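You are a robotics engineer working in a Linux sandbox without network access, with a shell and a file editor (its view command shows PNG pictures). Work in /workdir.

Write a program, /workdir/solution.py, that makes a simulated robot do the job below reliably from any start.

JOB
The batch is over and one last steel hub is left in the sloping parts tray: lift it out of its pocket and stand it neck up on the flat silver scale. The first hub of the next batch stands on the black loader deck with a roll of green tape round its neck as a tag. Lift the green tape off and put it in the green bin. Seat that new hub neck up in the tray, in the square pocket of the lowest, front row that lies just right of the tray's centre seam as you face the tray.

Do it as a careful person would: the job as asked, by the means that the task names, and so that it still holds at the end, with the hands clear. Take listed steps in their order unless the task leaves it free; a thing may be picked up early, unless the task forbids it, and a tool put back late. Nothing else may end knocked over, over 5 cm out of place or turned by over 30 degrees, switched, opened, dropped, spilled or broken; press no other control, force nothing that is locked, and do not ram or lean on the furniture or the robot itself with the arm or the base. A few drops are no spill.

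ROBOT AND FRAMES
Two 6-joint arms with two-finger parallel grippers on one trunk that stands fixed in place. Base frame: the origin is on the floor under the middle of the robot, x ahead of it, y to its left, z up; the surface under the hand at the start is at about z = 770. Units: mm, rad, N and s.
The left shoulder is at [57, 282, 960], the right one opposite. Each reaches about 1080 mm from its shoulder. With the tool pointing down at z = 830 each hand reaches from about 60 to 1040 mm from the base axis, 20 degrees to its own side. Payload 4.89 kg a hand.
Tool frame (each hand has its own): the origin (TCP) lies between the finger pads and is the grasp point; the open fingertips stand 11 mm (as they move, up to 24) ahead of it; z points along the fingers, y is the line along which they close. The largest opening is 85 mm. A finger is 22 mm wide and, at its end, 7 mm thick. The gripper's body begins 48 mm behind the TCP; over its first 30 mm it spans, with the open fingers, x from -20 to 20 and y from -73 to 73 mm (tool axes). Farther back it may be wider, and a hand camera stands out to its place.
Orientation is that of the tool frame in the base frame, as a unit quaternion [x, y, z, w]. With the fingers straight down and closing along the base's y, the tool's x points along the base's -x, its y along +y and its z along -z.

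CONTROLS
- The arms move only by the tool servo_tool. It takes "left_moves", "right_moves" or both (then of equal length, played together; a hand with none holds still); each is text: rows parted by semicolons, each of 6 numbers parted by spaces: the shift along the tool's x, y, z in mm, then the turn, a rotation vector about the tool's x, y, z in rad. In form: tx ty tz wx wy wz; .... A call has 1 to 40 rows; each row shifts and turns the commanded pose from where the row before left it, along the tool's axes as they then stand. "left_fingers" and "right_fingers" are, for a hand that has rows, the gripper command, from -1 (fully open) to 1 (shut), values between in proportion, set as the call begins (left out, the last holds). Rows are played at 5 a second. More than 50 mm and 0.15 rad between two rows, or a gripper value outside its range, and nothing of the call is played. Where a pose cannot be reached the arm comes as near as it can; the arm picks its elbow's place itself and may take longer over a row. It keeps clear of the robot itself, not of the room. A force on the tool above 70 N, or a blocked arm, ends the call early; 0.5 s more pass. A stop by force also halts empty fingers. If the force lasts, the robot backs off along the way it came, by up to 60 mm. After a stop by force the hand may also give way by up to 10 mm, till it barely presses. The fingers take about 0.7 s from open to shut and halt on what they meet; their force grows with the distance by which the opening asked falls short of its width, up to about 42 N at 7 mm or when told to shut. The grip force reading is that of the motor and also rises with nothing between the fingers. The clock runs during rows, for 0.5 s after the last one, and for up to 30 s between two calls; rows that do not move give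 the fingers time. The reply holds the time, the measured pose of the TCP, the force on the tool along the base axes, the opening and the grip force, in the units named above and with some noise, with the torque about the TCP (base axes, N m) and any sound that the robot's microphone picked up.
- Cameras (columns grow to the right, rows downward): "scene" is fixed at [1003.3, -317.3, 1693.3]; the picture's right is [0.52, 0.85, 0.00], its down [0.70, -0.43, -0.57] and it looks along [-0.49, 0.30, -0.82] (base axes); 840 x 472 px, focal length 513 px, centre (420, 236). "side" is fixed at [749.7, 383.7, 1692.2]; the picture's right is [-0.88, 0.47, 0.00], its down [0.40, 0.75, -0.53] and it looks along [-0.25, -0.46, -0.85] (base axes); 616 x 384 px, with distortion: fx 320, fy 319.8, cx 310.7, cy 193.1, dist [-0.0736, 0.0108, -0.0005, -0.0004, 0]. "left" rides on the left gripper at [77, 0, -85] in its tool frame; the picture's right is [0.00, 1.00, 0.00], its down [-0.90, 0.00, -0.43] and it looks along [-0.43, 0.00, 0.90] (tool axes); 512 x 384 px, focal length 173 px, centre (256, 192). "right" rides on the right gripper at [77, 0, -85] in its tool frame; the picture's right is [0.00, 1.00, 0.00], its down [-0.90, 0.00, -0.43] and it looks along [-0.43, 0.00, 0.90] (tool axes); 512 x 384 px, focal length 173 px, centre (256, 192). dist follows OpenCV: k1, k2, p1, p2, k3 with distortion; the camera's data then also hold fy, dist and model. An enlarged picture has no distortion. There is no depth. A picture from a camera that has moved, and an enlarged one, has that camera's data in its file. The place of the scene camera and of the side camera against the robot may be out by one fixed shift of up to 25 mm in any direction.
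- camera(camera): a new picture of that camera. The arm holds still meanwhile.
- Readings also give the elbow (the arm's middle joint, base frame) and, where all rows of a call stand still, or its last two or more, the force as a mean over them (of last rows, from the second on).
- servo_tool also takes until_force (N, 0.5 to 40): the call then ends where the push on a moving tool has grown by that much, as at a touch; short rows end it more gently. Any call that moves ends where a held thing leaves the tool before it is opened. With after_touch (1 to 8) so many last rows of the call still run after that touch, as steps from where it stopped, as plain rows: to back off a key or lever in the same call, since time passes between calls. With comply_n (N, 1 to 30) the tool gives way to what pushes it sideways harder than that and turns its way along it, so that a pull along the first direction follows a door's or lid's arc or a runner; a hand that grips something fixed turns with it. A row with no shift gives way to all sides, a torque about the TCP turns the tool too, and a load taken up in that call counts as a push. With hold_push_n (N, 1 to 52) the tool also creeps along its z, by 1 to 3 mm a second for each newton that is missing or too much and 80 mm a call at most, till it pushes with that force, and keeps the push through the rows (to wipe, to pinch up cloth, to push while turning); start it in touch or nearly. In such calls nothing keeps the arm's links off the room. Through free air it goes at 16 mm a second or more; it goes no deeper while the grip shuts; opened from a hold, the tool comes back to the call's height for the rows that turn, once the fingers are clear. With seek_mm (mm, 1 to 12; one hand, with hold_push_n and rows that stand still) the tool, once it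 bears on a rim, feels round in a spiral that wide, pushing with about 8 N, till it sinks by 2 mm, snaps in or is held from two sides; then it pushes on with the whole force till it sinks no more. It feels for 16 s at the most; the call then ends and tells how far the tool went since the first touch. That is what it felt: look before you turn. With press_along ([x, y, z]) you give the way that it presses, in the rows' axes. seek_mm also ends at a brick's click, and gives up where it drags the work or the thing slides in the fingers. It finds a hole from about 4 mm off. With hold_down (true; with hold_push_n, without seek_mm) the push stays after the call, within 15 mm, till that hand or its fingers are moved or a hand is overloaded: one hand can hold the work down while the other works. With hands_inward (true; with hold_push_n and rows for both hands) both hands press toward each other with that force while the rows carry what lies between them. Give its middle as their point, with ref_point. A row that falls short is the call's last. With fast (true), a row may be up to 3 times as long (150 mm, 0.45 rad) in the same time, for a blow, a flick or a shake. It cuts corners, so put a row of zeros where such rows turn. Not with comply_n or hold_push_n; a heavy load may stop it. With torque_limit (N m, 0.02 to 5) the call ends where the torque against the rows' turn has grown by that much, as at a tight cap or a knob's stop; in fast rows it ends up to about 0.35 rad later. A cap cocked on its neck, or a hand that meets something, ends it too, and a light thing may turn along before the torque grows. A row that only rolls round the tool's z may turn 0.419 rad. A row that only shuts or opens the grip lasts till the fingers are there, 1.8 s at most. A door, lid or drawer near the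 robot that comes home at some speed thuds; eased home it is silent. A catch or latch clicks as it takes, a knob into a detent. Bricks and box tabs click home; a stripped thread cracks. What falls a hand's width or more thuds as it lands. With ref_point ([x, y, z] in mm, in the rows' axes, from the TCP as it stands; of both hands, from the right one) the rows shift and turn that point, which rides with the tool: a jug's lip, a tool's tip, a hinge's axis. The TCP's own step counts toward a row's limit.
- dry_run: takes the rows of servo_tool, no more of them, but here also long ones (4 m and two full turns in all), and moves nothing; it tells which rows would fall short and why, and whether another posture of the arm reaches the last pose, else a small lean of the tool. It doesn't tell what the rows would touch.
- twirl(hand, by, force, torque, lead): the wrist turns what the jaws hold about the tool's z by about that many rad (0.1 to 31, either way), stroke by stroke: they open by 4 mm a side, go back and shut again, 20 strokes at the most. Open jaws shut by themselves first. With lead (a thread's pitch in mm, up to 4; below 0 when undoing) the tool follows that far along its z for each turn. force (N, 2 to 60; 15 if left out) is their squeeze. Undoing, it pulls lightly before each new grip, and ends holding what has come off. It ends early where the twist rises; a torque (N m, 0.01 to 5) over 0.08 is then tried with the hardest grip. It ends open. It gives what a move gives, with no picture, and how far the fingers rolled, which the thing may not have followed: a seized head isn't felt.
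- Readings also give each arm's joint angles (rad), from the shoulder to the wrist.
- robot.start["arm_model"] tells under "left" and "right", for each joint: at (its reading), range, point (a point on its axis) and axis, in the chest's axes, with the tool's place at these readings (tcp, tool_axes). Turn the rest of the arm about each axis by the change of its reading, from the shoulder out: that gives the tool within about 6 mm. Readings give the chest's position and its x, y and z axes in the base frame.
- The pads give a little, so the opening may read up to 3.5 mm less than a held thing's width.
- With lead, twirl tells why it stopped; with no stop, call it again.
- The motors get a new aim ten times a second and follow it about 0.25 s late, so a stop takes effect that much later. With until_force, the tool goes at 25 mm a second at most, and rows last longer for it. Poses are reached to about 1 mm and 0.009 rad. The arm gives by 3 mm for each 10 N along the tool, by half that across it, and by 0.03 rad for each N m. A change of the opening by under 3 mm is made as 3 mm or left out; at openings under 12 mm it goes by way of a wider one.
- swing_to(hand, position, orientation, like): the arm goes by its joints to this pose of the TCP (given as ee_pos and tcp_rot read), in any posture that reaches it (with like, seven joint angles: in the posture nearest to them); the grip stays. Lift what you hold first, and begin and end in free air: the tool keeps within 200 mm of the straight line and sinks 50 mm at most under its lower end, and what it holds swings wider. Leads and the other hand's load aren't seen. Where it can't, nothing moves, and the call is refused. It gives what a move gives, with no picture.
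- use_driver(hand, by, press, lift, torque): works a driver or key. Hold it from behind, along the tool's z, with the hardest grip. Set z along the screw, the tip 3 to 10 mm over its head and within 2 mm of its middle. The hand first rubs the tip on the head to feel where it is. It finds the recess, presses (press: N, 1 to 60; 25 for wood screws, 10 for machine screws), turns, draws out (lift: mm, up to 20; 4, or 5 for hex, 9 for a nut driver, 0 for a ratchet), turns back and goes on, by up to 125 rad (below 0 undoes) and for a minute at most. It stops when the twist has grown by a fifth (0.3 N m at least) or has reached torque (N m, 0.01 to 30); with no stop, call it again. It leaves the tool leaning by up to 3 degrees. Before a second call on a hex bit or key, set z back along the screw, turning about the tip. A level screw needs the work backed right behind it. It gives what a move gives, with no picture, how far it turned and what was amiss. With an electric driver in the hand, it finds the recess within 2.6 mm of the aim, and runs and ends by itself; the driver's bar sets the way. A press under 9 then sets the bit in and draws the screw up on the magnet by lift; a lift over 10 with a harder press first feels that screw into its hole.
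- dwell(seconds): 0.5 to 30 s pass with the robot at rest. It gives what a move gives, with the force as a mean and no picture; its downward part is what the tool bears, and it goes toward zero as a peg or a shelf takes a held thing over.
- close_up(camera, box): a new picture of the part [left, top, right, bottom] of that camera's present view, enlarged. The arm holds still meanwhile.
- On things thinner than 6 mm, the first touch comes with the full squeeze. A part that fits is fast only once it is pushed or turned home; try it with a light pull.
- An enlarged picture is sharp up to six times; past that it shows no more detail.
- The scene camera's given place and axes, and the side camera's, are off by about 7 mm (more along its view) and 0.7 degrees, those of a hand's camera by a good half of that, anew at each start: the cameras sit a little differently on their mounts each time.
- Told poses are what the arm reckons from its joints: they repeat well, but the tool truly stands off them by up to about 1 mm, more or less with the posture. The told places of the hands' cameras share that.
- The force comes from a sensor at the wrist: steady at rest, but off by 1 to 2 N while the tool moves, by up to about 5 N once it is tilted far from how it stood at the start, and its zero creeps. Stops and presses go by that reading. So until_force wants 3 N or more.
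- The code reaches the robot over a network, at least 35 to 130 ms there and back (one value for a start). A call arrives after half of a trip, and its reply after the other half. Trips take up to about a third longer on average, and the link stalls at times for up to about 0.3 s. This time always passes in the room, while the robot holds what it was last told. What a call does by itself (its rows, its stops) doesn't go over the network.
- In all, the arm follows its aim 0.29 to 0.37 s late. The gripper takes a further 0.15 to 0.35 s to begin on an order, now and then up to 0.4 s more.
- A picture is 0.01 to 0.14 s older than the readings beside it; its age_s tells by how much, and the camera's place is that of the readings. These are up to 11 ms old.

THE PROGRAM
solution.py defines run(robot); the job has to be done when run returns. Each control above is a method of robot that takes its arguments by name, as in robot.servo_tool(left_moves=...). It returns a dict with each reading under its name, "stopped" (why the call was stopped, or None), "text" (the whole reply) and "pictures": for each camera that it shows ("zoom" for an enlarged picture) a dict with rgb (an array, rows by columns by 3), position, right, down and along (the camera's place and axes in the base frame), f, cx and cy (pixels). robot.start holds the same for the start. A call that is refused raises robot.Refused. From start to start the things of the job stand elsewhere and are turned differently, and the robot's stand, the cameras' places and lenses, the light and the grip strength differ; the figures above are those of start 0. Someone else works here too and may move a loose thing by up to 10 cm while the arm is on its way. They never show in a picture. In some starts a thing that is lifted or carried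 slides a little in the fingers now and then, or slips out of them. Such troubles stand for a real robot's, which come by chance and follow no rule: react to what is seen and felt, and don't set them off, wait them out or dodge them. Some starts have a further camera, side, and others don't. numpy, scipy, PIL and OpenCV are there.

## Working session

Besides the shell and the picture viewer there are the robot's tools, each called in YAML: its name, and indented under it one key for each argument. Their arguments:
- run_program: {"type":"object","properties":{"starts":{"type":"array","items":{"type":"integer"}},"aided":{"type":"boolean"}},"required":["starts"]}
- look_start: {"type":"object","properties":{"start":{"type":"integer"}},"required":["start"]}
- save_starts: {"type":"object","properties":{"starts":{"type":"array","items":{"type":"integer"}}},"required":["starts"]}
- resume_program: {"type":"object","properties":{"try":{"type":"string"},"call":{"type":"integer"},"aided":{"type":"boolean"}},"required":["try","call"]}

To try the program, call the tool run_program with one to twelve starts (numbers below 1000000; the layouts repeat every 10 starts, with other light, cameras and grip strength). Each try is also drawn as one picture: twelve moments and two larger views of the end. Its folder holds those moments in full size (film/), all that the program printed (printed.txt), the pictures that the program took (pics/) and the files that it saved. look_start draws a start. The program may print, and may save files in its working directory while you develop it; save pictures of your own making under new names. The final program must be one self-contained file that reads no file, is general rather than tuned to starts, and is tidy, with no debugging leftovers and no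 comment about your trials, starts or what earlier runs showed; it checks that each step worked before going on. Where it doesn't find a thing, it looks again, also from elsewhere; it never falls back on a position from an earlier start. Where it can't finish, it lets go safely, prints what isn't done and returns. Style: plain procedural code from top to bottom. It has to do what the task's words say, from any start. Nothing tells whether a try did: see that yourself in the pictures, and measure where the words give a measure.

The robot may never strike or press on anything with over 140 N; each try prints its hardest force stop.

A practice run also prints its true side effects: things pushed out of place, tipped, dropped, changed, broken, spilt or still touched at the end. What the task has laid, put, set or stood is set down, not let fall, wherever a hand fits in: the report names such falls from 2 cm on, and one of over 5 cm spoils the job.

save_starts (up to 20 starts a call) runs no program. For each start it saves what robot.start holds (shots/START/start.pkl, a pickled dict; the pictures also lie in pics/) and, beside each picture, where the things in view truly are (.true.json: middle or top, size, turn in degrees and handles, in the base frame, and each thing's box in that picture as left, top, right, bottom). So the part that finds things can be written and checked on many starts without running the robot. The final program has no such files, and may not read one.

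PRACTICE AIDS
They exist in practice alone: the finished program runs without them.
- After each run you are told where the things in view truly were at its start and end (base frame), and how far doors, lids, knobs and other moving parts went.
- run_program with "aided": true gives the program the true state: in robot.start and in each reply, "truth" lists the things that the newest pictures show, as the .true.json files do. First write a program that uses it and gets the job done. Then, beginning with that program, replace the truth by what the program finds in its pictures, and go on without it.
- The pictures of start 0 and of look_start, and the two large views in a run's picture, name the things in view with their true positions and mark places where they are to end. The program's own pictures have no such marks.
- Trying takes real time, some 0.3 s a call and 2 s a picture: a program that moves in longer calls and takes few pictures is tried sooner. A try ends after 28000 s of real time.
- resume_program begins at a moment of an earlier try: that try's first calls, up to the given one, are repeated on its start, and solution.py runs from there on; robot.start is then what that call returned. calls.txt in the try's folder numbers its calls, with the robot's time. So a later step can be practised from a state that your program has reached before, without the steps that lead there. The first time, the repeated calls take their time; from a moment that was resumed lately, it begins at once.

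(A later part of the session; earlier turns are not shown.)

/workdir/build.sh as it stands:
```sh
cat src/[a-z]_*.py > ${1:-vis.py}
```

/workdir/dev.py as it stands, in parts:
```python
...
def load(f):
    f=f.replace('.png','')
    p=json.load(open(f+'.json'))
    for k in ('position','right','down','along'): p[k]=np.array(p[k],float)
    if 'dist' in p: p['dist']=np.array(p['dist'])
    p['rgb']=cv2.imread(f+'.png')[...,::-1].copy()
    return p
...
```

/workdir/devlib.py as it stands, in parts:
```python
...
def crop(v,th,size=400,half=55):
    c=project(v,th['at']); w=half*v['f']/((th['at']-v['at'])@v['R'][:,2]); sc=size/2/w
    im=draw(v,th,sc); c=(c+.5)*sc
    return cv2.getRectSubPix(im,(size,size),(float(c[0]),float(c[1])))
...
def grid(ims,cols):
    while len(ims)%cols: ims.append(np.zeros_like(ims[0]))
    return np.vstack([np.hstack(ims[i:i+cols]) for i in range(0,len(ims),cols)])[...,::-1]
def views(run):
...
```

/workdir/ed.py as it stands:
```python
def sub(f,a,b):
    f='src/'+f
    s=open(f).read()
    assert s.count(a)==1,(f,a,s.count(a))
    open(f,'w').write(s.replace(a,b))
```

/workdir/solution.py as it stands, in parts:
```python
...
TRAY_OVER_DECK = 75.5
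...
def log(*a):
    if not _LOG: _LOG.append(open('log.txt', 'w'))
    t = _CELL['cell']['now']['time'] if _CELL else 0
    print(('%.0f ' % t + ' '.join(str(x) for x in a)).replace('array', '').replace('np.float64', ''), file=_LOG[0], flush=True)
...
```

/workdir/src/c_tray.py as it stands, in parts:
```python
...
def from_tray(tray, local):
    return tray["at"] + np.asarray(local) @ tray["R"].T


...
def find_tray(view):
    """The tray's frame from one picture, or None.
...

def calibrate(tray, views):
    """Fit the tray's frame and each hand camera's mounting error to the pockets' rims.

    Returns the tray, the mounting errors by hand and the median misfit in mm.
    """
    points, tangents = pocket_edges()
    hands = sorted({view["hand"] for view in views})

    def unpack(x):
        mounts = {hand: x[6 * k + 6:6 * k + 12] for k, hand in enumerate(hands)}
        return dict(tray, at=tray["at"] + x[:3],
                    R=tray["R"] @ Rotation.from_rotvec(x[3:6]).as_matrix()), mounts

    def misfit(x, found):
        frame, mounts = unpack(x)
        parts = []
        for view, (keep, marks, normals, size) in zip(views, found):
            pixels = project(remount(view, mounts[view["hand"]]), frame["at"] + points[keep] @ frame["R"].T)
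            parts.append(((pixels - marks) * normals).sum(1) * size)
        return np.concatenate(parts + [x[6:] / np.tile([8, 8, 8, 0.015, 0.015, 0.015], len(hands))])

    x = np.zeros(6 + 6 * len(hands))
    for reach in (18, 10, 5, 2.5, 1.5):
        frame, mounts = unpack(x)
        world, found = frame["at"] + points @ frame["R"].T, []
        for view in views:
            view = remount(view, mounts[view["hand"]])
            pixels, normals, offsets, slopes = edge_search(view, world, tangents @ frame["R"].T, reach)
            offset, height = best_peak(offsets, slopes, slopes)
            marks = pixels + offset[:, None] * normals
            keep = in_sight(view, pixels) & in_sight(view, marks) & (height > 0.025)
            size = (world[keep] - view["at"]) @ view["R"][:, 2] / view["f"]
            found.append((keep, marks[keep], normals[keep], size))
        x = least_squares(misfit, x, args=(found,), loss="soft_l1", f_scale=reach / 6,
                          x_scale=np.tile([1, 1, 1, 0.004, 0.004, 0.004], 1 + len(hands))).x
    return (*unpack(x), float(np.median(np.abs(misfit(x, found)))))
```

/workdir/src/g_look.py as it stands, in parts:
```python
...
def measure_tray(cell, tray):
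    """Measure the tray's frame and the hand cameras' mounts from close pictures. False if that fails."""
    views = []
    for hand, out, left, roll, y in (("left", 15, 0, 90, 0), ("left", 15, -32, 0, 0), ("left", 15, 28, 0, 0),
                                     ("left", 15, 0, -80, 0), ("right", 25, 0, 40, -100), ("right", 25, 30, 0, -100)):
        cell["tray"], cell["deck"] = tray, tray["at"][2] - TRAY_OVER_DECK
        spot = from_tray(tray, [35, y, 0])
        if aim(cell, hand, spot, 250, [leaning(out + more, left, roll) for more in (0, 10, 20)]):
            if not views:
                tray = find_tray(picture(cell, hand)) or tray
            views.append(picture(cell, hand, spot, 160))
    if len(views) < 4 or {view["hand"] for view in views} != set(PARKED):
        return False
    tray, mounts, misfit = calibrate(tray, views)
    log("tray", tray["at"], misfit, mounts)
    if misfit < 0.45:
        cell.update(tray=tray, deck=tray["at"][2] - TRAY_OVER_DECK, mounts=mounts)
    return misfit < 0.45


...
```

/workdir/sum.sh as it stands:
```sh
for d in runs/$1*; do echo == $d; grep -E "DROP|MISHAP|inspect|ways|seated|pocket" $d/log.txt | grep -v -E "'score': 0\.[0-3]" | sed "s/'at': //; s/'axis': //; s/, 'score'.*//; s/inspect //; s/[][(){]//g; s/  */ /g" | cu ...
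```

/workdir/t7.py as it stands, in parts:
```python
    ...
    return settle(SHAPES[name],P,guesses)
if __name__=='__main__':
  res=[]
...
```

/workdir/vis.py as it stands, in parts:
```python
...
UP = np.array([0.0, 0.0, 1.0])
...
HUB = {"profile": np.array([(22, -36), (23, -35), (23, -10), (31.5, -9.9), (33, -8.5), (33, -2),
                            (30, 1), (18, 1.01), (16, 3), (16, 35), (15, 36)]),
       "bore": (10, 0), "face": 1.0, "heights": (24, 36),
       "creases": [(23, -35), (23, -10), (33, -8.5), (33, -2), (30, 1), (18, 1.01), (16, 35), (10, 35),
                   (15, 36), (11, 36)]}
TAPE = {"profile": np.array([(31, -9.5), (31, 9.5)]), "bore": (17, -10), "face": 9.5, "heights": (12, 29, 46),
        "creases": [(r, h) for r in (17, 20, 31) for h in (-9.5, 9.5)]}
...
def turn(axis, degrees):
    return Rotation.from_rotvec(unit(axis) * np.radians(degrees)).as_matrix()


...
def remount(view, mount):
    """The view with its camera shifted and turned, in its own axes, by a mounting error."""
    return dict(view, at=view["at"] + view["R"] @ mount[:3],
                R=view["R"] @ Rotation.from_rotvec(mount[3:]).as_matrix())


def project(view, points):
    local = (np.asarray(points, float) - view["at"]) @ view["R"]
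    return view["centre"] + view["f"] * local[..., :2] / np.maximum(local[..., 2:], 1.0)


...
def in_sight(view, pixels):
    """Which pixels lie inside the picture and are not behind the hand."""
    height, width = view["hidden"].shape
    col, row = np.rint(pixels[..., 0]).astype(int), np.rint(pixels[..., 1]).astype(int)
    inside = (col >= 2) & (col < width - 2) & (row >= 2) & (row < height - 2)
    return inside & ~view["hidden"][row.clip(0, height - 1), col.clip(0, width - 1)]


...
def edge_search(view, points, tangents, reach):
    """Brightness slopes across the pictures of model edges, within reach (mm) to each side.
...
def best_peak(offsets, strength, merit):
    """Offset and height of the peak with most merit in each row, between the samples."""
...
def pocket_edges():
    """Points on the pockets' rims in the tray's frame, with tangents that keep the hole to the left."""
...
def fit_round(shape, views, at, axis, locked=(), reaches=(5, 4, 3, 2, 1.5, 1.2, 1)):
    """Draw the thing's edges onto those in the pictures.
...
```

```bash
cd /workdir && cat > t12.py <<'E'
from devlib import *
ims=[]
for r,t0,t1 in (('019_start48',155,165),('020_start49',152,162)):
    V=views(r); sel=[v for v in V if t0<v['time']<t1 and v['half']==90]
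    for v in sel:
        th={'shape':TAPE,'at':np.array([610,-30,816.]) if '48' in r else np.array([560,20,816.]),'axis':UP}
        f=fit_round(TAPE,sel,th['at'],UP); print(f)
        c=project(v,th['at']); 
        im=cv2.resize(v['rgb'],None,fx=2,fy=2,interpolation=cv2.INTER_CUBIC)
        ims.append(cv2.getRectSubPix(im,(400,400),(float(c[0]*2),float(c[1]*2))))
        ims.append(crop(v,dict(f,shape=TAPE)))
cv2.imwrite('v/a.png',grid(ims,4))
E
python t12.py; grep -h "inspect tape" runs/01[2-9]*/log.txt runs/020*/log.txt | awk '$1<260' | grep -E "81[0-9]\.[0-9 ]*\]" | sed "s/'at': //; s/'axis': //; s/'score': //; s/inspect //; s/[][(){}]//g; s/  */ /g" | cut -c1-70
```

```text
{'at': array([609.91, -29.8 , 816.46]), 'axis': array([-0.02,  0.  ,  1.  ]), 'score': 0.3235361510129921}
{'at': array([609.91, -29.8 , 816.46]), 'axis': array([-0.02,  0.  ,  1.  ]), 'score': 0.3235361510129921}
{'at': array([559.33,  19.93, 816.63]), 'axis': array([-0.,  0.,  1.]), 'score': 0.4101690409044044}
{'at': array([559.33,  19.93, 816.63]), 'axis': array([-0.,  0.,  1.]), 'score': 0.4101690409044044}
118 tape right 559.01, -29.44, 815.52, -0.02, 0. , 1. , 0.619792433516
119 tape right 609.38, -29.88, 816.48, -0.01, -0. , 1. , 0.62069700371
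226 tape left 559.44, 19. , 817.58, -0.02, 0. , 1. , 0.565942932112502
109 tape right 510.99, -29.9 , 818.69, -0.02, 0. , 1. , 0.584782333647
108 tape right 509.41, -30.25, 816.51, -0.02, 0. , 1. , 0.633868627894
116 tape right 509.85, -30.66, 817.35, -0.02, 0.01, 1. , 0.60158512044
254 tape right 561.13, -29.28, 819.94, -0.02, -0. , 1. , 0.61690188344
163 tape right 609.57, -30.61, 816.81, -0.01, -0. , 1. , 0.61915327047
202 tape right 559.33, 18.83, 816.22, -0.01, 0.01, 1. , 0.623185990764
44 tape left 560.69, -29.84, 817.19, -0.02, 0. , 1. , 0.55031548006480
58 tape right 561.04, -30.25, 816.41, -0.02, -0. , 1. , 0.533581259683
44 tape left 559.92, -29.51, 816. , -0.04, 0.02, 1. , 0.49805815421938
58 tape right 559.46, -29.44, 816.62, -0.01, 0. , 1. , 0.6177307849503
45 tape left 610.78, -31.05, 816.24, -0.03, 0.01, 1. , 0.5818902112807
58 tape right 610.47, -31.17, 816.56, -0.02, 0. , 1. , 0.6094924483750
42 tape left 559.75, 18.54, 815.83, -0.03, 0.01, 1. , 0.51084323506090
56 tape right 560.12, 18.11, 816.17, -0.04, 0.02, 1. , 0.4881226370138
43 tape left 510.72, -30.01, 817. , -0.01, 0. , 1. , 0.633910520018082
56 tape right 510.83, -30.11, 816.36, -0.02, -0. , 1. , 0.530867925056
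162 tape right 510.43, -30.01, 816.62, -0.02, 0. , 1. , 0.596788419065
197 tape right 559.12, -29.69, 817.04, -0.01, -0. , 1. , 0.57052141147
165 tape right 610.05, -30.34, 816.95, -0.01, 0. , 1. , 0.616057242228
156 tape right 510.5 , -30.13, 816.5 , -0.02, 0. , 1. , 0.614788918855
166 tape right 557.75, -29.92, 815.71, -0.02, 0. , 1. , 0.559557383767
210 tape left 559.07, -30.06, 817.34, -0.01, 0. , 1. , 0.6030622100159
158 tape right 610.16, -30.51, 816.73, -0.01, 0. , 1. , 0.627222310150
169 tape right 511.23, -30.08, 816.68, 0.02, -0. , 1. , 0.478158159880
165 tape right 559.3 , -29.5 , 816.36, -0.02, 0. , 1. , 0.604973935784
164 tape right 560.65, -31.25, 815.97, -0.01, 0. , 1. , 0.533477881719
164 tape right 609.81, -26.76, 814.64, 0.04, -0.2 , 0.98, 0.4085343642
190 tape right 610.28, -29.69, 815.88, -0.05, 0. , 1. , 0.437042889861
163 tape right 559.37, 19.81, 816.41, -0.02, 0. , 1. , 0.4997432449521
187 tape right 509.24, -30.52, 817.23, -0.01, 0. , 1. , 0.613903112247
161 tape right 558.43, 21.6 , 814.5 , 0.09, -0.11, 0.99, 0.42493398975
```

View /workdir/v/a.png

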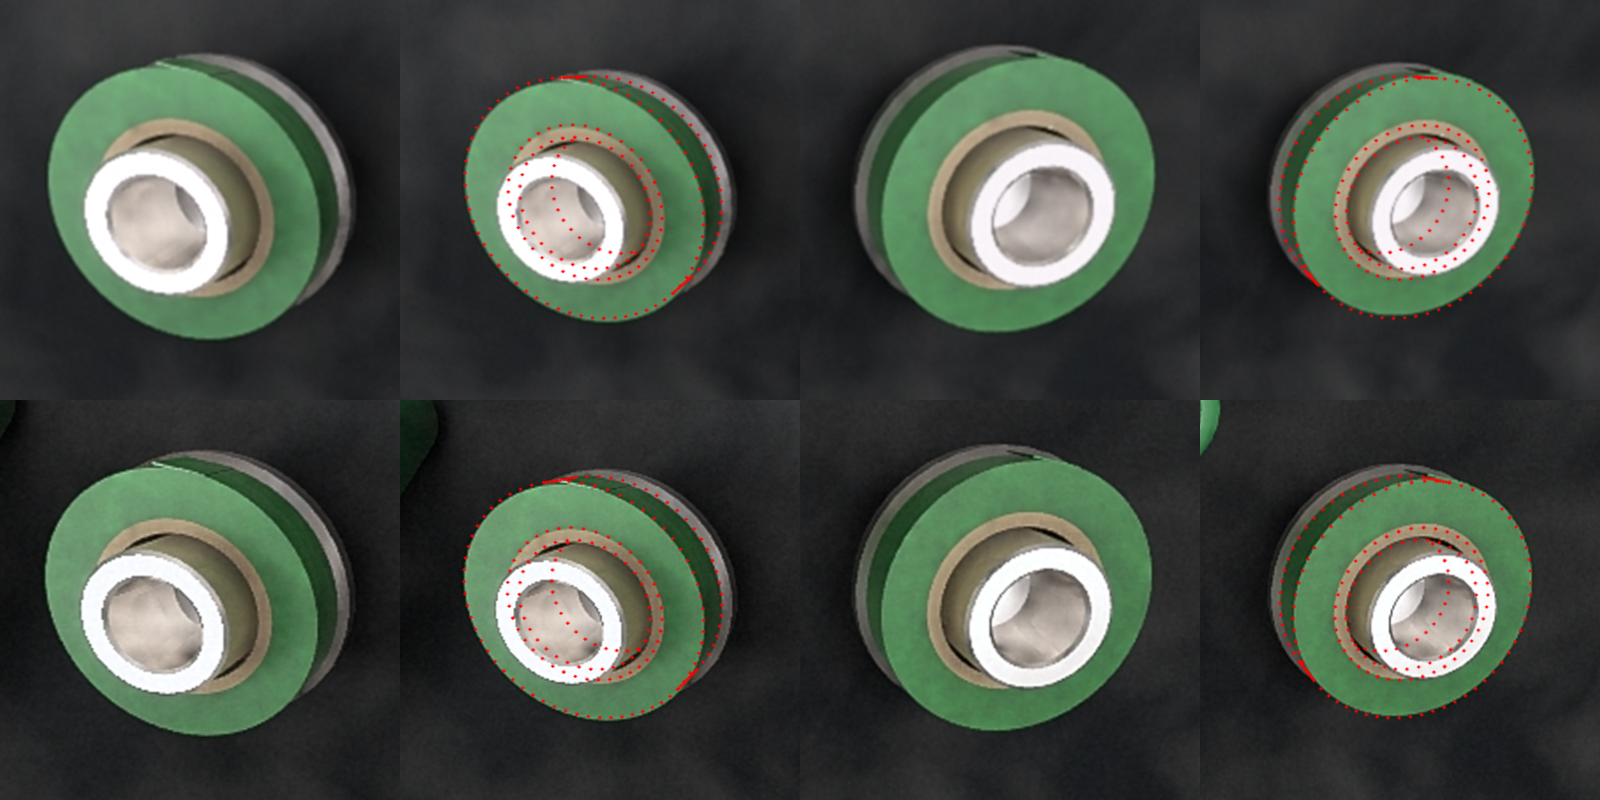

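```bash
cd /workdir && cat > t13.py <<'E'
from devlib import *
import glob,sys
vis.log=lambda *a:None
out={}
for d in sorted(glob.glob('runs/01[5-9]*')+glob.glob('runs/020*')):
    r=d[5:]; s=r.split('start')[1]
    if s in out or not os.path.exists(d+'/views.pkl'): continue
    V=views(r)
    cal=[v for v in V if v['half']==160][:6]
    if len(cal)<6: continue
    after=[v for v in V if v['time']>cal[-1]['time']]
    tray=after[0]['cell']['tray']
    pairs=[(a,b) for a,b in zip(after,after[1:]) if a['half']==90==b['half'] and np.allclose(a['spot'],b['spot'])]
    strip=lambda v:{k:x for k,x in v.items() if k not in ('grey','rgb','hidden')}
    out[s]=dict(run=r,tray=tray,cal=[strip(v) for v in cal],pairs=[(strip(a),strip(b)) for a,b in pairs])
    true=np.array([785.5+50*round((tray['at'][0]-785.5)/50),110+50*round((tray['at'][1]-110)/50),845.5])
    print(r,tray['at']-true,1000*Rotation.from_matrix(tray['R']@turn([0,1,0],15)).as_rotvec(),len(pairs))
pickle.dump(out,open('cal.pkl','wb'))
E
python t13.py; cat start0/pics/000_left.json | head -c 600; ls shots | head -30; cat shots/0/pics/000_left.true.json | head -c 600
```

```text
015_start30 [ 0.57 -0.28  0.2 ] [ 0.09 -1.41 -0.58] 11
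015_start33 [-1.35  0.03 -0.78] [ 2.66 -0.75 -0.62] 35
015_start35 [-0.93 -0.62  0.07] [-1.7   0.85  2.14] 17
015_start37 [ 0.17 -0.75  0.08] [-1.61  1.27 -1.77] 17
019_start41 [ 0.75 -0.12  0.11] [-2.92 -0.69  6.76] 12
019_start42 [-0.82 -0.28  0.16] [ 1.72  0.11 -1.41] 12
019_start44 [-0.57  0.55 -0.45] [-1.56 -0.57  0.38] 10
019_start46 [ 0.05 -0.65 -0.26] [-0.9  -1.38  2.93] 10
019_start48 [-0.92  0.65 -0.42] [-2.81  0.36  7.64] 13
019_start49 [-1.33 -0.31 -1.  ] [-5.1   2.04  4.33] 13
{"position": [411.0, 276.9, 1247.9], "right": [-0.0008, 1.0, -0.0001], "down": [0.9018, 0.0008, 0.4321], "along": [0.4321, 0.0003, -0.9018], "f": 173.2, "cx": 256.0, "cy": 192.0, "age_s": 0.022}0
1
10
11
12
13
14
15
16
17
18
19
2
3
4
5
6
7
8
9
{"time_s": 0.0, "things": [{"name": "steel hub", "centre": [777.0, 266.0, 866.0], "size": [66.0, 66.0, 72.0], "yaw": -180.0, "tilt": 15, "foot_top_z": [823.0, 910.0], "box": [241, 237, 264, 262]}, {"name": "parts scale pan", "top": [478.0, 180.0, 788.0], "size": [146.0, 140.0], "yaw": -90.0}, {"name": "insulating tape", "centre": [510.0, -30.0, 816.0], "size": [62.0, 62.0, 19.0], "yaw": -90.0, "tilt": 0, "foot_top_z": [807.0, 826.0], "box": [116, 139, 147, 166]}, {"name": "green parts bin", "centre": [572.0, -376.0, 810.0], "size": [150.0, 220.0, 80.0], "yaw": -178.0, "tilt": 0, "foot_top_z": 
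```

```bash
cd /workdir && cat > t14.py <<'E'
from devlib import *
import sys
vis.log=lambda *a:None
D=pickle.load(open('cal.pkl','rb'))
def full(v):
    v=dict(v); v['rgb']=cv2.imdecode(v['png'],1); v['hidden']=np.unpackbits(v['hid']).reshape(v['rgb'].shape[:2])>0
    v['grey']=cv2.GaussianBlur(v['rgb'].astype(np.float32).mean(2),(0,0),0.8); return v
def calib(tray, views, prior, pv=None):
    points, tangents = pocket_edges()
    hands = sorted({view["hand"] for view in views})
    n=len(views)
    def unpack(x):
        mounts = {hand: x[6 * k + 6:6 * k + 12] for k, hand in enumerate(hands)}
        return dict(tray, at=tray["at"] + x[:3], R=tray["R"] @ Rotation.from_rotvec(x[3:6]).as_matrix()), mounts
    def vw(x,k):
        m=unpack(x)[1][views[k]['hand']]
        return remount(views[k], m+(x[18+6*k:24+6*k] if pv else 0))
    def misfit(x, found):
        frame, mounts = unpack(x)
        parts = []
        for k,(keep, marks, normals, size) in enumerate(found):
            pixels = project(vw(x,k), frame["at"] + points[keep] @ frame["R"].T)
            r=((pixels - marks) * normals).sum(1) * size
            parts.append(r/(1+(r/fs)**2)**.25)
        return np.concatenate(parts + [x[6:18] / np.tile(prior, len(hands))]+([x[18:]/np.tile(pv,n)] if pv else []))
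    x = np.zeros(18+(6*n if pv else 0))
    for reach in (5, 2.5, 1.5):
        fs=reach/6
        frame, mounts = unpack(x)
        world, found = frame["at"] + points @ frame["R"].T, []
        for k in range(n):
            view = vw(x,k)
            pixels, normals, offsets, slopes = edge_search(view, world, tangents @ frame["R"].T, reach*(2 if reach==5 else 1))
            offset, height = best_peak(offsets, slopes, slopes)
            marks = pixels + offset[:, None] * normals
            keep = in_sight(view, pixels) & in_sight(view, marks) & (height > 0.025)
            size = (world[keep] - view["at"]) @ view["R"][:, 2] / view["f"]
            found.append((keep, marks[keep], normals[keep], size))
        x = least_squares(misfit, x, args=(found,), x_scale=np.tile([1, 1, 1, 0.004, 0.004, 0.004], len(x)//6)).x
    return (*unpack(x), x)
def raw(v,cal):
    c=[c for c in cal if c['hand']==v['hand']][0]
    p,a=c['tool']; P,A=v['tool']
    return dict(v,at=P+A@((c['at']-p)@a),R=A@a.T@c['R'])
variants={'old':([8,8,8,.015,.015,.015],None),
 'pv':([8,8,12,.012,.012,.012],[2,2,2,.006,.006,.006]),
 'pv2':([8,8,12,.012,.012,.012],[2,2,2,.003,.003,.003]),
 'stiff':([1,1,2,.001,.001,.001],None),}
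if __name__=='__main__':
  for s,d in D.items():
    cal=[full(v) for v in d['cal']]; tray=d['tray']
    true=np.array([785.5+50*round((tray['at'][0]-785.5)/50),110+50*round((tray['at'][1]-110)/50),845.5])
    hub=true*[1,1,0]+[-275.5,-140,806]
    pairs=[[full(v) for v in p] for p in d['pairs'] if np.linalg.norm(p[0]['spot'][:2]-hub[:2])<15]
    tp=[p for p in pairs if p[0]['hand']=='right'][:1]; hp=[p for p in pairs if p[0]['hand']=='left'][-1:]
    for name,(prior,pv) in variants.items():
        t,m,x=calib(tray,cal,prior,pv)
        res=[]
        for pp,shape,at in ((tp,TAPE,hub+10*UP),(hp,HUB,hub)):
            for p in pp:
                vs=[remount(raw(v,cal),m[v['hand']]) for v in p]
                lock=[np.r_[0,0,0,1,0,0],np.r_[0,0,0,0,1,0],np.r_[0,0,1,0,0,0]]
                f=[fit_round(shape,[v],at,UP,lock) for v in vs]
                res+=[(f[0]['at']+f[1]['at'])[:2]/2-at[:2],(f[0]['at']-f[1]['at'])[:2]]
        print(s,'%-6s'%name,t['at']-true,1000*Rotation.from_matrix(t['R']@turn([0,1,0],15)).as_rotvec(),'|',*[np.round(r,1) for r in res],'|',np.round(1000*m['left'][3:]),np.round(1000*m['right'][3:]))
E
time python t14.py
```

```text
30 old    [ 0.57 -0.27  0.18] [ 0.06 -1.38 -0.55] | [-0.2 -0.6] [0.1 0.2] [ 0.2 -0.9] [0.1 0.3] | [-5.  1.  4.] [-7. -3.  1.]
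30 pv     [ 0.41 -0.39  0.38] [-0.01 -0.6   0.83] | [-0.1 -0.6] [0.2 0. ] [ 0.1 -1.1] [0.4 0.2] | [-5.  3.  3.] [-4. -1.  0.]
30 pv2    [ 0.48 -0.32  0.41] [ 0.44 -0.84  0.15] | [-0.  -0.6] [0.1 0. ] [ 0.2 -1. ] [0.2 0.1] | [-5.  2.  4.] [-5. -2.  1.]
30 stiff  [ 0.55 -0.39  0.43] [-1.1   0.82  2.09] | [ 0.6 -0.7] [0.4 0.1] [ 0.5 -0.9] [0.7 0. ] | [-2.  1.  1.] [-1. -1. -0.]
33 old    [-1.38  0.04 -0.73] [ 2.88 -0.78 -0.43] | [-2.1  0. ] [-0.2  0.2] [-0.5  1.4] [-0.1  0. ] | [ 8.  1. -9.] [-5. -1.  3.]
33 pv     [-1.41 -0.29 -0.45] [ 3.88  1.31 -0.81] | [-2.1 -0.2] [-0.5 -0.2] [-0.5  1.1] [-0.5  0.3] | [ 5.  3. -6.] [-2. -1.  5.]
33 pv2    [-1.39 -0.15 -0.45] [ 4.62  1.45 -1.47] | [-2.1 -0.1] [-0.7 -0.2] [-0.6  1.1] [-0.6  0.3] | [ 6.  3. -5.] [-2. -1.  6.]
33 stiff  [-1.32 -0.08 -0.76] [ 3.95 -1.1  -2.01] | [-1.9 -0.3] [-0.2  0. ] [-0.9  1.3] [-1.1  0.1] | [ 2.  1. -3.] [-1. -1.  2.]
35 old    [-0.93 -0.65  0.04] [-1.54  0.88  2.07] | [-0.8 -0.1] [ 0.3 -0.5] [-0.8 -0.7] [ 0.8 -0.5] | [-1.  1. -2.] [ 1. -3.  0.]
35 pv     [-0.84 -0.5   0.03] [-0.69  1.08  0.59] | [-0.3  0. ] [ 0.1 -0.9] [-0.9 -0.7] [ 0.5 -0.3] | [-2.  1.  0.] [ 3. -3.  1.]
35 pv2    [-0.86 -0.47  0.05] [-0.45  1.19  0.22] | [-0.4  0. ] [-0.  -0.9] [-0.9 -0.7] [ 0.4 -0.3] | [-2.  1.  1.] [ 4. -3.  2.]
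35 stiff  [-0.89 -0.56  0.05] [-1.7   1.14  1.62] | [-0.4 -0.1] [ 0.3 -0.4] [-0.8 -0.6] [ 0.7 -0.4] | [-1. -0. -1.] [ 2. -2.  0.]
37 old    [ 0.18 -0.78  0.07] [-1.83  1.31 -1.22] | [-0.3 -1. ] [-0.  -0.2] [-0.6 -0.5] [-0.1  0.4] | [-0.  1.  2.] [-9.  1.  0.]
37 pv     [-0.04 -0.77  0.26] [-1.59  1.96 -0.57] | [-0.5 -0.8] [-0.  -0.3] [-0.6 -0.6] [0.  0.4] | [0. 2. 2.] [-7.  2.  0.]
37 pv2    [ 0.04 -0.71  0.26] [-1.24  1.71 -0.91] | [-0.3 -0.7] [-0.1 -0.3] [-0.5 -0.6] [-0.1  0.4] | [0. 2. 2.] [-9.  2.  1.]
37 stiff  [ 0.14 -0.75  0.27] [-3.42  3.8  -0.62] | [ 0.3 -0.7] [-0.1 -0.5] [-0.5 -0.5] [0.2 0.5] | [0. 0. 0.] [-2. -1. -0.]
41 old    [ 0.75 -0.12  0.1 ] [-2.85 -0.76  6.78] | [ 1.5 -1.2] [0.8 0.1] [ 0.3 -0.8] [ 1.6 -0.1] | [ 3.  4. -8.] [ 4.  1. -1.]
41 pv     [0.73 0.14 0.41] [-0.31 -0.94  1.7 ] | [ 1.1 -0.9] [-0. -0.] [ 0.4 -0.8] [ 0.6 -0.3] | [ 3.  3. -2.] [ 2. -1.  4.]
41 pv2    [0.7  0.12 0.35] [-0.42 -0.68  1.96] | [ 1.1 -0.9] [-0.1 -0. ] [ 0.3 -0.8] [ 0.6 -0.2] | [ 3.  3. -3.] [ 2. -1.  4.]
41 stiff  [0.74 0.15 0.02] [-2.62 -2.37  1.33] | [ 0.9 -1. ] [0.3 0.2] [ 0.1 -0.7] [ 0.5 -0.1] | [ 1.  1. -2.] [ 0. -1.  2.]
42 old    [-0.82 -0.25  0.19] [ 1.66  0.26 -1.55] | | [ 5. -2.  2.] [ -4.   7. -13.]
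42 pv     [-0.89 -0.31  0.11] [ 1.3   0.25 -1.18] | | [ 5. -1.  1.] [ -5.   5. -12.]
42 pv2    [-0.81 -0.33  0.03] [ 1.02  0.25 -0.32] | | [ 5. -1.  0.] [ -5.   6. -14.]
42 stiff  [-0.84 -0.14  0.27] [ 4.16  2.36 -4.5 ] | | [ 1. -1.  3.] [ 0.  2. -4.]
44 old    [-0.61  0.57 -0.41] [-1.48 -0.36  0.33] | [0.  0.3] [0.4 0.2] [0.1 0.3] [0.1 0.2] | [-4. -5. -2.] [ 1. -3. -3.]
44 pv     [-0.49  0.6  -0.53] [0.28 0.38 0.92] | [0.2 0.2] [0.2 0.2] [0.  0.4] [0.  0.4] | [-5. -4. -2.] [ 2. -1. -1.]
44 pv2    [-0.48  0.55 -0.49] [0.21 0.31 0.24] | [0.1 0.1] [0.1 0.2] [0.1 0.3] [-0.1  0.3] | [-5. -4. -1.] [ 2. -2. -1.]
44 stiff  [-0.59  0.41 -0.17] [2.06 0.12 0.97] | [-0.  -0.1] [0.1 0.3] [0.5 0.1] [ 0.  -0.2] | [-1. -1. -1.] [ 0.  0. -0.]
46 old    [ 0.05 -0.65 -0.27] [-0.82 -1.3   2.98] | [ 0.1 -0.2] [ 1.  -0.1] [-0.4 -0.4] [0.4 0.3] | [-3.  4. -3.] [ 1. -5.  4.]
46 pv     [ 0.2  -0.64 -0.9 ] [-0.42 -1.32  2.07] | [-0.3 -0.2] [0.9 0.3] [-0.6 -0.4] [0.2 0.8] | [-3.  4. -2.] [ 1. -5.  4.]
46 pv2    [ 0.22 -0.63 -0.9 ] [-0.33 -1.29  1.81] | [-0.4 -0.3] [0.8 0.3] [-0.5 -0.4] [0.2 0.8] | [-4.  4. -2.] [ 1. -5.  5.]
46 stiff  [ 0.11 -0.63 -0.59] [-1.11 -2.29  1.81] | [-0.2 -0.6] [1.4 0.5] [-0.3 -0.2] [0.1 0.5] | [-2.  2. -2.] [-1. -2.  2.]
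48 old    [-0.91  0.64 -0.43] [-2.63  0.42  7.49] | [0.6 0.5] [ 0.8 -0.3] [0.5 0.9] [1.7 0.5] | [ -5.   4. -10.] [ 8.  1. -8.]
48 pv     [-0.96  0.95 -0.19] [0.42 0.45 0.24] | [-0.   0.9] [-0.5 -0.4] [0.5 0.9] [0.4 0.2] | [-4.  2. -2.] [ 5. -2. -1.]
48 pv2    [-0.97  0.9  -0.22] [-0.06  0.56  1.15] | [-0.   0.8] [-0.3 -0.4] [0.5 0.9] [0.5 0.3] | [-4.  3. -3.] [ 6. -1. -2.]
48 stiff  [-0.97  0.8  -0.09] [ 0.59 -0.51 -0.74] | [-0.5  0.6] [-0.5 -0.1] [0.8 1. ] [0.1 0. ] | [-2.  0. -1.] [ 1. -1. -1.]
49 old    [-1.33 -0.32 -1.01] [-5.01  2.03  4.59] | [ 0.1 -0. ] [ 0.5 -0.2] | [-8.  4. -3.] [ 3.  3. -3.]
49 pv     [-1.23 -0.19 -1.07] [-2.82  1.7   0.01] | [-0.4 -0.2] [-0.1 -0.1] | [-7.  2.  2.] [0. 2. 0.]
49 pv2    [-1.19 -0.22 -1.06] [-2.9   1.6   0.08] | [-0.4 -0.2] [-0.1 -0.1] | [-8.  2.  2.] [ 0.  2. -0.]
49 stiff  [-1.23 -0.26 -0.77] [-5.13  2.91  0.71] | [ 0.  -0.1] [-0.  -0.2] | [-2.  1.  0.] [ 1.  1. -1.]
real	0m18.536s
user	0m36.355s
sys	0m0.076s
```

```bash
cd /workdir && cat > e1.py <<'E'
s=open('src/c_tray.py').read()
a=s.index('def calibrate(')
s=s[:a]+'''def calibrate(tray, views):
    """Fit the tray's frame and each hand camera's mounting error to the pockets' rims.

    Each picture may also be off a little by itself, as the arm is in each posture.
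    Returns the tray, the mounting errors by hand and the median misfit in mm.
    """
    points, tangents = pocket_edges()
    leeway = np.array([[8, 8, 12, 0.012, 0.012, 0.012]] * 2 + [[2, 2, 2, 0.006, 0.006, 0.006]] * len(views))

    def unpack(x):
        shift, left, right, *own = x.reshape(-1, 6)
        mounts = {"left": left, "right": right}
        frame = {"at": tray["at"] + shift[:3], "R": tray["R"] @ Rotation.from_rotvec(shift[3:]).as_matrix()}
        return frame, mounts, [remount(view, mounts[view["hand"]] + error) for view, error in zip(views, own)]

    def misses(x, found):
        frame, _, cameras = unpack(x)
        return np.concatenate([((project(view, from_tray(frame, points[keep])) - marks) * normals).sum(1) * size
                               for view, (keep, marks, normals, size) in zip(cameras, found)])

    def cost(x, found, reach):
        miss = misses(x, found)
        return np.r_[miss / (1 + (6 * miss / reach) ** 2) ** 0.25, x[6:] / leeway.ravel()]

    x = np.zeros(6 + leeway.size)
    for reach in (18, 10, 5, 2.5, 1.5):
        frame, _, cameras = unpack(x)
        world, found = from_tray(frame, points), []
        for view in cameras:
            pixels, normals, offsets, slopes = edge_search(view, world, tangents @ frame["R"].T, reach)
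            offset, height = best_peak(offsets, slopes, slopes)
            marks = pixels + offset[:, None] * normals
            keep = in_sight(view, pixels) & in_sight(view, marks) & (height > 0.025)
            size = (world[keep] - view["at"]) @ view["R"][:, 2] / view["f"]
            found.append((keep, marks[keep], normals[keep], size))
        x = least_squares(cost, x, args=(found, reach), x_scale=np.resize([1, 1, 1, 0.004, 0.004, 0.004], len(x))).x
    frame, mounts, _ = unpack(x)
    return frame, mounts, float(np.median(np.abs(misses(x, found))))
'''
open('src/c_tray.py','w').write(s)
E
python e1.py && sh build.sh && cat > t15.py <<'E'
from t14 import *
import time
for s,d in D.items():
    cal=[full(v) for v in d['cal']]; tray=d['tray']
    true=np.array([785.5+50*round((tray['at'][0]-785.5)/50),110+50*round((tray['at'][1]-110)/50),845.5])
    V=views(d['run']); first=[v for v in V if v['half']==0 and v['time']<=cal[0]['time']][-1]
    t0=find_tray(first); tt=time.time()
    t,m,e=calibrate(t0,cal)
    print(s,t0['at']-true,t['at']-true,1000*Rotation.from_matrix(t['R']@turn([0,1,0],15)).as_rotvec(),round(e,3),round(time.time()-tt,1))
    t1=dict(at=t0['at']+[9,-8,8],R=t0['R']@turn([1,1,1],1.0)); t2,m,e=calibrate(t1,cal); print('    ',t2['at']-t['at'],round(e,3))
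    t1=dict(at=t0['at']+[25,-20,18],R=t0['R']@turn([1,1,1],1.0)); t2,m,e=calibrate(t1,cal); print('    ',t2['at']-t['at'],round(e,3))
E
python t15.py
```

```text
30 [ 0.06 -5.53  6.59] [ 0.41 -0.39  0.38] [-0.01 -0.6   0.83] 0.078 0.6
     [-0.  0.  0.] 0.078
     [ 32.41 -42.57  25.5 ] 0.174
33 [0.25 1.91 1.34] [-1.41 -0.29 -0.45] [ 3.88  1.31 -0.8 ] 0.198 0.9
     [-0.  0.  0.] 0.198
     [ 19.62 -28.67  29.47] 0.783
35 [-2.32 -4.02 -5.52] [-0.84 -0.5   0.03] [-0.69  1.08  0.59] 0.138 0.6
     [-0. -0.  0.] 0.138
     [ 28.81 -35.05  20.44] 0.398
37 [ 2.07 -1.26  1.77] [-0.04 -0.77  0.26] [-1.59  1.96 -0.57] 0.121 0.6
     [ 0. -0. -0.] 0.121
     [ 31.01 -39.1   11.23] 0.827
41 [ 0.72 -2.11  5.99] [0.73 0.14 0.41] [-0.31 -0.94  1.7 ] 0.101 0.5
     [-0.  0.  0.] 0.101
     [ 30.51 -40.28  30.87] 0.236
42 [ 1.98 -3.38 -0.06] [-0.89 -0.31  0.11] [ 1.3   0.25 -1.18] 0.152 0.6
     [ 0.  0. -0.] 0.152
     [ 32.4  -42.4   20.22] 0.305
44 [-1.01 -0.2   4.33] [-0.49  0.6  -0.53] [0.28 0.38 0.92] 0.064 0.6
     [-0. -0.  0.] 0.064
     [ 28.97 -34.61  22.41] 0.283
46 [  3.31  -1.11 -10.8 ] [ 0.2  -0.64 -0.9 ] [-0.42 -1.32  2.07] 0.068 0.6
     [-0. -0.  0.] 0.068
     [ 29.01 -35.41  20.09] 0.273
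48 [-4.81 -8.26  7.74] [-0.96  0.95 -0.19] [0.43 0.46 0.24] 0.083 0.7
     [  1.1  -13.48  14.38] 0.14
     [ 37.39 -45.17  19.48] 0.199
49 [-4.49 -4.75  2.49] [-1.23 -0.19 -1.07] [-2.82  1.69  0.01] 0.126 0.6
     [-0. -0. -0.] 0.126
     [ 30.94 -40.82  23.67] 0.326
```

```bash
cd /workdir && cat > t15.py <<'E'
from t14 import *
import time
def calibrate2(tray, views, reaches, sched):
    points, tangents = pocket_edges()
    def unpack(x):
        shift, left, right, *own = x.reshape(-1, 6)
        mounts = {"left": left, "right": right}
        frame = {"at": tray["at"] + shift[:3], "R": tray["R"] @ Rotation.from_rotvec(shift[3:]).as_matrix()}
        return frame, mounts, [remount(view, mounts[view["hand"]] + error) for view, error in zip(views, own)]
    def misses(x, found):
        frame, _, cameras = unpack(x)
        return np.concatenate([((project(view, from_tray(frame, points[keep])) - marks) * normals).sum(1) * size
                               for view, (keep, marks, normals, size) in zip(cameras, found)])
    def cost(x, found, reach):
        miss = misses(x, found)
        return np.r_[miss / (1 + (6 * miss / reach) ** 2) ** 0.25, x[6:] / leeway.ravel()]
    x = np.zeros(18+6*len(views))
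    for reach,k in zip(reaches,sched):
        leeway = np.array([[8, 8, 12, 0.012, 0.012, 0.012]] * 2 + [np.array([2, 2, 2, 0.006, 0.006, 0.006])*k] * len(views))
        frame, _, cameras = unpack(x)
        world, found,ns = from_tray(frame, points), [],[]
        for view in cameras:
            pixels, normals, offsets, slopes = edge_search(view, world, tangents @ frame["R"].T, reach)
            offset, height = best_peak(offsets, slopes, slopes)
            marks = pixels + offset[:, None] * normals
            keep = in_sight(view, pixels) & in_sight(view, marks) & (height > 0.025)
            size = (world[keep] - view["at"]) @ view["R"][:, 2] / view["f"]
            found.append((keep, marks[keep], normals[keep], size)); ns.append(keep.sum()/in_sight(view,pixels).sum())
        x = least_squares(cost, x, args=(found, reach), x_scale=np.resize([1, 1, 1, 0.004, 0.004, 0.004], len(x)),max_nfev=15).x
    frame, mounts, _ = unpack(x)
    return frame, mounts, min(ns)
rng=np.random.default_rng(0)
VAR={'a':((18,10,5,2.5,1.5),(1,1,1,1,1)),'b':((18,10,5,2.5,1.5),(.05,.05,1,1,1)),'c':((24,18,10,5,2.5,1.5),(1,1,1,1,1,1))}
res={k:[] for k in VAR}
for s,d in D.items():
    cal=[full(v) for v in d['cal']]; tray=d['tray']
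    V=views(d['run']); first=[v for v in V if v['half']==0 and v['time']<=cal[0]['time']][-1]
    t,m,e=calibrate(tray,cal)
    for i in range(4):
        dm={h:m[h]+rng.normal(size=6)*[5,5,10,.007,.007,.007] for h in m}
        c2=[remount(v,dm[v['hand']]) for v in cal]; t0=find_tray(remount(first,dm['left']))
        if t0 is None: print('none'); continue
        row=[]
        for k,a in VAR.items():
            t2,m2,e=calibrate2(t0,c2,*a); err=np.linalg.norm(t2['at']-t['at']); res[k].append((err,e)); row.append('%5.1f %.2f'%(err,e))
        print(s,t0['at']-t['at'],row)
E
time python t15.py
```

```text
30 [ 1.85  1.12 -5.14] ['  0.4 0.96', '  0.4 0.96', '  0.4 0.96']
30 [ 9.69 -6.14 14.47] ['  7.1 0.38', '  0.8 0.96', '  0.8 0.96']
30 [-5.38 -2.1   6.56] ['  0.3 0.96', '  0.3 0.96', '  0.3 0.96']
30 [ 6.54 -0.16 -5.55] ['  0.4 0.96', '  0.4 0.96', '  0.4 0.96']
33 [-8.84  9.02 -1.25] ['  6.8 0.34', '  0.3 0.96', '  0.3 0.96']
33 [  6.5    2.21 -15.83] ['  7.5 0.41', '  0.3 0.71', '  0.8 0.96']
33 [  0.6    6.86 -16.76] ['  0.6 0.96', '  0.6 0.96', '  0.6 0.96']
33 [ 8.04  2.87 -1.32] ['  0.4 0.96', '  0.4 0.96', '  0.4 0.96']
35 [-5.75 -7.28 11.18] ['  0.2 0.96', '  0.2 0.96', '  0.2 0.96']
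35 [ 8.68 -2.47  9.64] ['  0.2 0.96', '  0.2 0.96', '  0.2 0.96']
35 [-3.99  4.9   1.16] ['  0.6 0.96', '  0.6 0.96', '  0.6 0.96']
35 [-6.25  2.63  3.  ] ['  0.4 0.96', '  0.4 0.96', '  0.4 0.96']
37 [ -5.1  -10.42  17.09] ['  0.9 0.95', '  0.9 0.95', '  0.9 0.95']
37 [-5.19 -3.   11.9 ] ['  0.5 0.95', '  0.5 0.95', '  0.5 0.95']
37 [-7.82  7.37 -8.07] ['  0.3 0.95', '  0.3 0.95', '  0.3 0.95']
37 [ 3.33 -2.76 -5.61] ['  0.5 0.95', '  0.5 0.95', '  0.5 0.95']
41 [-3.76 -5.72  2.23] ['  0.5 0.96', '  0.5 0.96', '  0.5 0.96']
41 [-3.77 -0.09 -1.63] ['  0.7 0.96', '  0.7 0.96', '  0.7 0.96']
41 [ -0.65 -13.72   7.33] ['  0.6 0.96', '  0.6 0.96', '  0.6 0.96']
41 [-2.28 -6.1   6.39] ['  0.6 0.96', '  0.6 0.96', '  0.6 0.96']
42 [-7.15  1.54 -8.55] ['  2.8 0.34', '  0.7 0.15', '  0.6 0.95']
42 [-1.58 -3.55 -8.52] ['  0.5 0.95', '  0.5 0.95', '  0.5 0.95']
42 [ 1.04 -0.22  9.36] ['  1.4 0.95', '  1.4 0.95', '  1.4 0.95']
42 [ -3.18 -12.88  10.93] ['  1.6 0.95', '  1.6 0.95', '  1.6 0.95']
44 [-2.16 -0.17 13.24] ['  0.7 0.95', '  0.7 0.95', '  0.7 0.95']
44 [-5.96 10.84 -3.76] ['  6.1 0.42', '  0.3 0.95', '  0.3 0.95']
44 [ -1.78  -1.99 -12.13] ['  0.7 0.95', '  0.7 0.95', '  0.7 0.95']
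44 [-3.99  0.77 -4.5 ] ['  0.7 0.95', '  0.7 0.95', '  0.7 0.95']
46 [  3.55   2.3  -10.84] ['  0.5 0.95', '  0.5 0.95', '  0.5 0.95']
46 [-10.62  -8.97  12.98] ['  1.6 0.95', '  1.6 0.95', '  1.6 0.95']
46 [ 9.72 12.43 -0.7 ] ['  6.3 0.34', '  0.8 0.95', '  0.8 0.95']
46 [-8.85  1.31 12.56] ['  2.0 0.95', '  2.0 0.95', '  2.0 0.95']
48 [ 3.1  -6.49  9.5 ] ['  0.3 0.96', '  0.3 0.96', '  0.3 0.96']
48 [-6.18 -5.41 -6.89] ['  0.4 0.96', '  0.4 0.96', '  0.4 0.96']
48 [ 4.15 -2.69  1.21] ['  0.3 0.96', '  0.3 0.96', '  0.3 0.96']
48 [ 5.42  9.94 -4.57] ['  0.8 0.96', '  0.8 0.96', '  0.8 0.96']
49 [-4.04 -1.08  3.11] ['  0.3 0.95', '  0.3 0.95', '  0.3 0.95']
49 [-8.66  2.    7.55] ['  0.3 0.95', '  0.3 0.95', '  0.3 0.95']
49 [6.31 2.02 6.5 ] ['  0.2 0.95', '  0.2 0.95', '  0.2 0.95']
49 [ -5.45 -11.8   23.39] ['  1.5 0.95', '  1.5 0.95', '  1.5 0.95']
real	1m43.829s
user	3m21.126s
sys	0m0.279s
```

```bash
cd /workdir && cat > e1.py <<'E'
from ed import sub
sub('c_tray.py','''    Returns the tray, the mounting errors by hand and the median misfit in mm.
''','''    Returns the tray, the mounting errors by hand and the share of the rims that the worst picture bears out.
''')
sub('c_tray.py','''    def misses(x, found):
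        frame, _, cameras = unpack(x)
        return np.concatenate([((project(view, from_tray(frame, points[keep])) - marks) * normals).sum(1) * size
                               for view, (keep, marks, normals, size) in zip(cameras, found)])

    def cost(x, found, reach):
        miss = misses(x, found)
        return np.r_[miss / (1 + (6 * miss / reach) ** 2) ** 0.25, x[6:] / leeway.ravel()]
''','''    def misfit(x, found, reach):
        frame, _, cameras = unpack(x)
        miss = np.concatenate([((project(view, from_tray(frame, points[keep])) - marks) * normals).sum(1) * size
                               for view, (keep, marks, normals, size) in zip(cameras, found)])
        return np.r_[miss / (1 + (6 * miss / reach) ** 2) ** 0.25, x[6:] / leeway.ravel()]
''')
sub('c_tray.py','for reach in (18, 10, 5, 2.5, 1.5):','for reach in (24, 18, 10, 5, 2.5, 1.5):')
sub('c_tray.py','world, found = from_tray(frame, points), []','world, found, shares = from_tray(frame, points), [], []')
sub('c_tray.py','''        x = least_squares(cost, x, args=(found, reach), x_scale=np.resize([1, 1, 1, 0.004, 0.004, 0.004], len(x))).x
    frame, mounts, _ = unpack(x)
    return frame, mounts, float(np.median(np.abs(misses(x, found))))
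''','''            shares.append(keep.sum() / (in_sight(view, pixels).sum() + 1))
        x = least_squares(misfit, x, args=(found, reach), max_nfev=15,
                          x_scale=np.resize([1, 1, 1, 0.004, 0.004, 0.004], len(x))).x
    frame, mounts, _ = unpack(x)
    return frame, mounts, min(shares)
''')
sub('g_look.py','''    tray, mounts, misfit = calibrate(tray, views)
    log("tray", tray["at"], misfit, mounts)
    if misfit < 0.45:
        cell.update(tray=tray, deck=tray["at"][2] - TRAY_OVER_DECK, mounts=mounts)
    return misfit < 0.45
''','''    tray, mounts, share = calibrate(tray, views)
    log("tray", tray["at"], share, mounts)
    if share < 0.7:
        return False
    cell.update(tray=tray, deck=tray["at"][2] - TRAY_OVER_DECK, mounts=mounts)
    return True
''')
E
python e1.py && sh build.sh && sh build.sh solution.py
```

```text
(no output)
```

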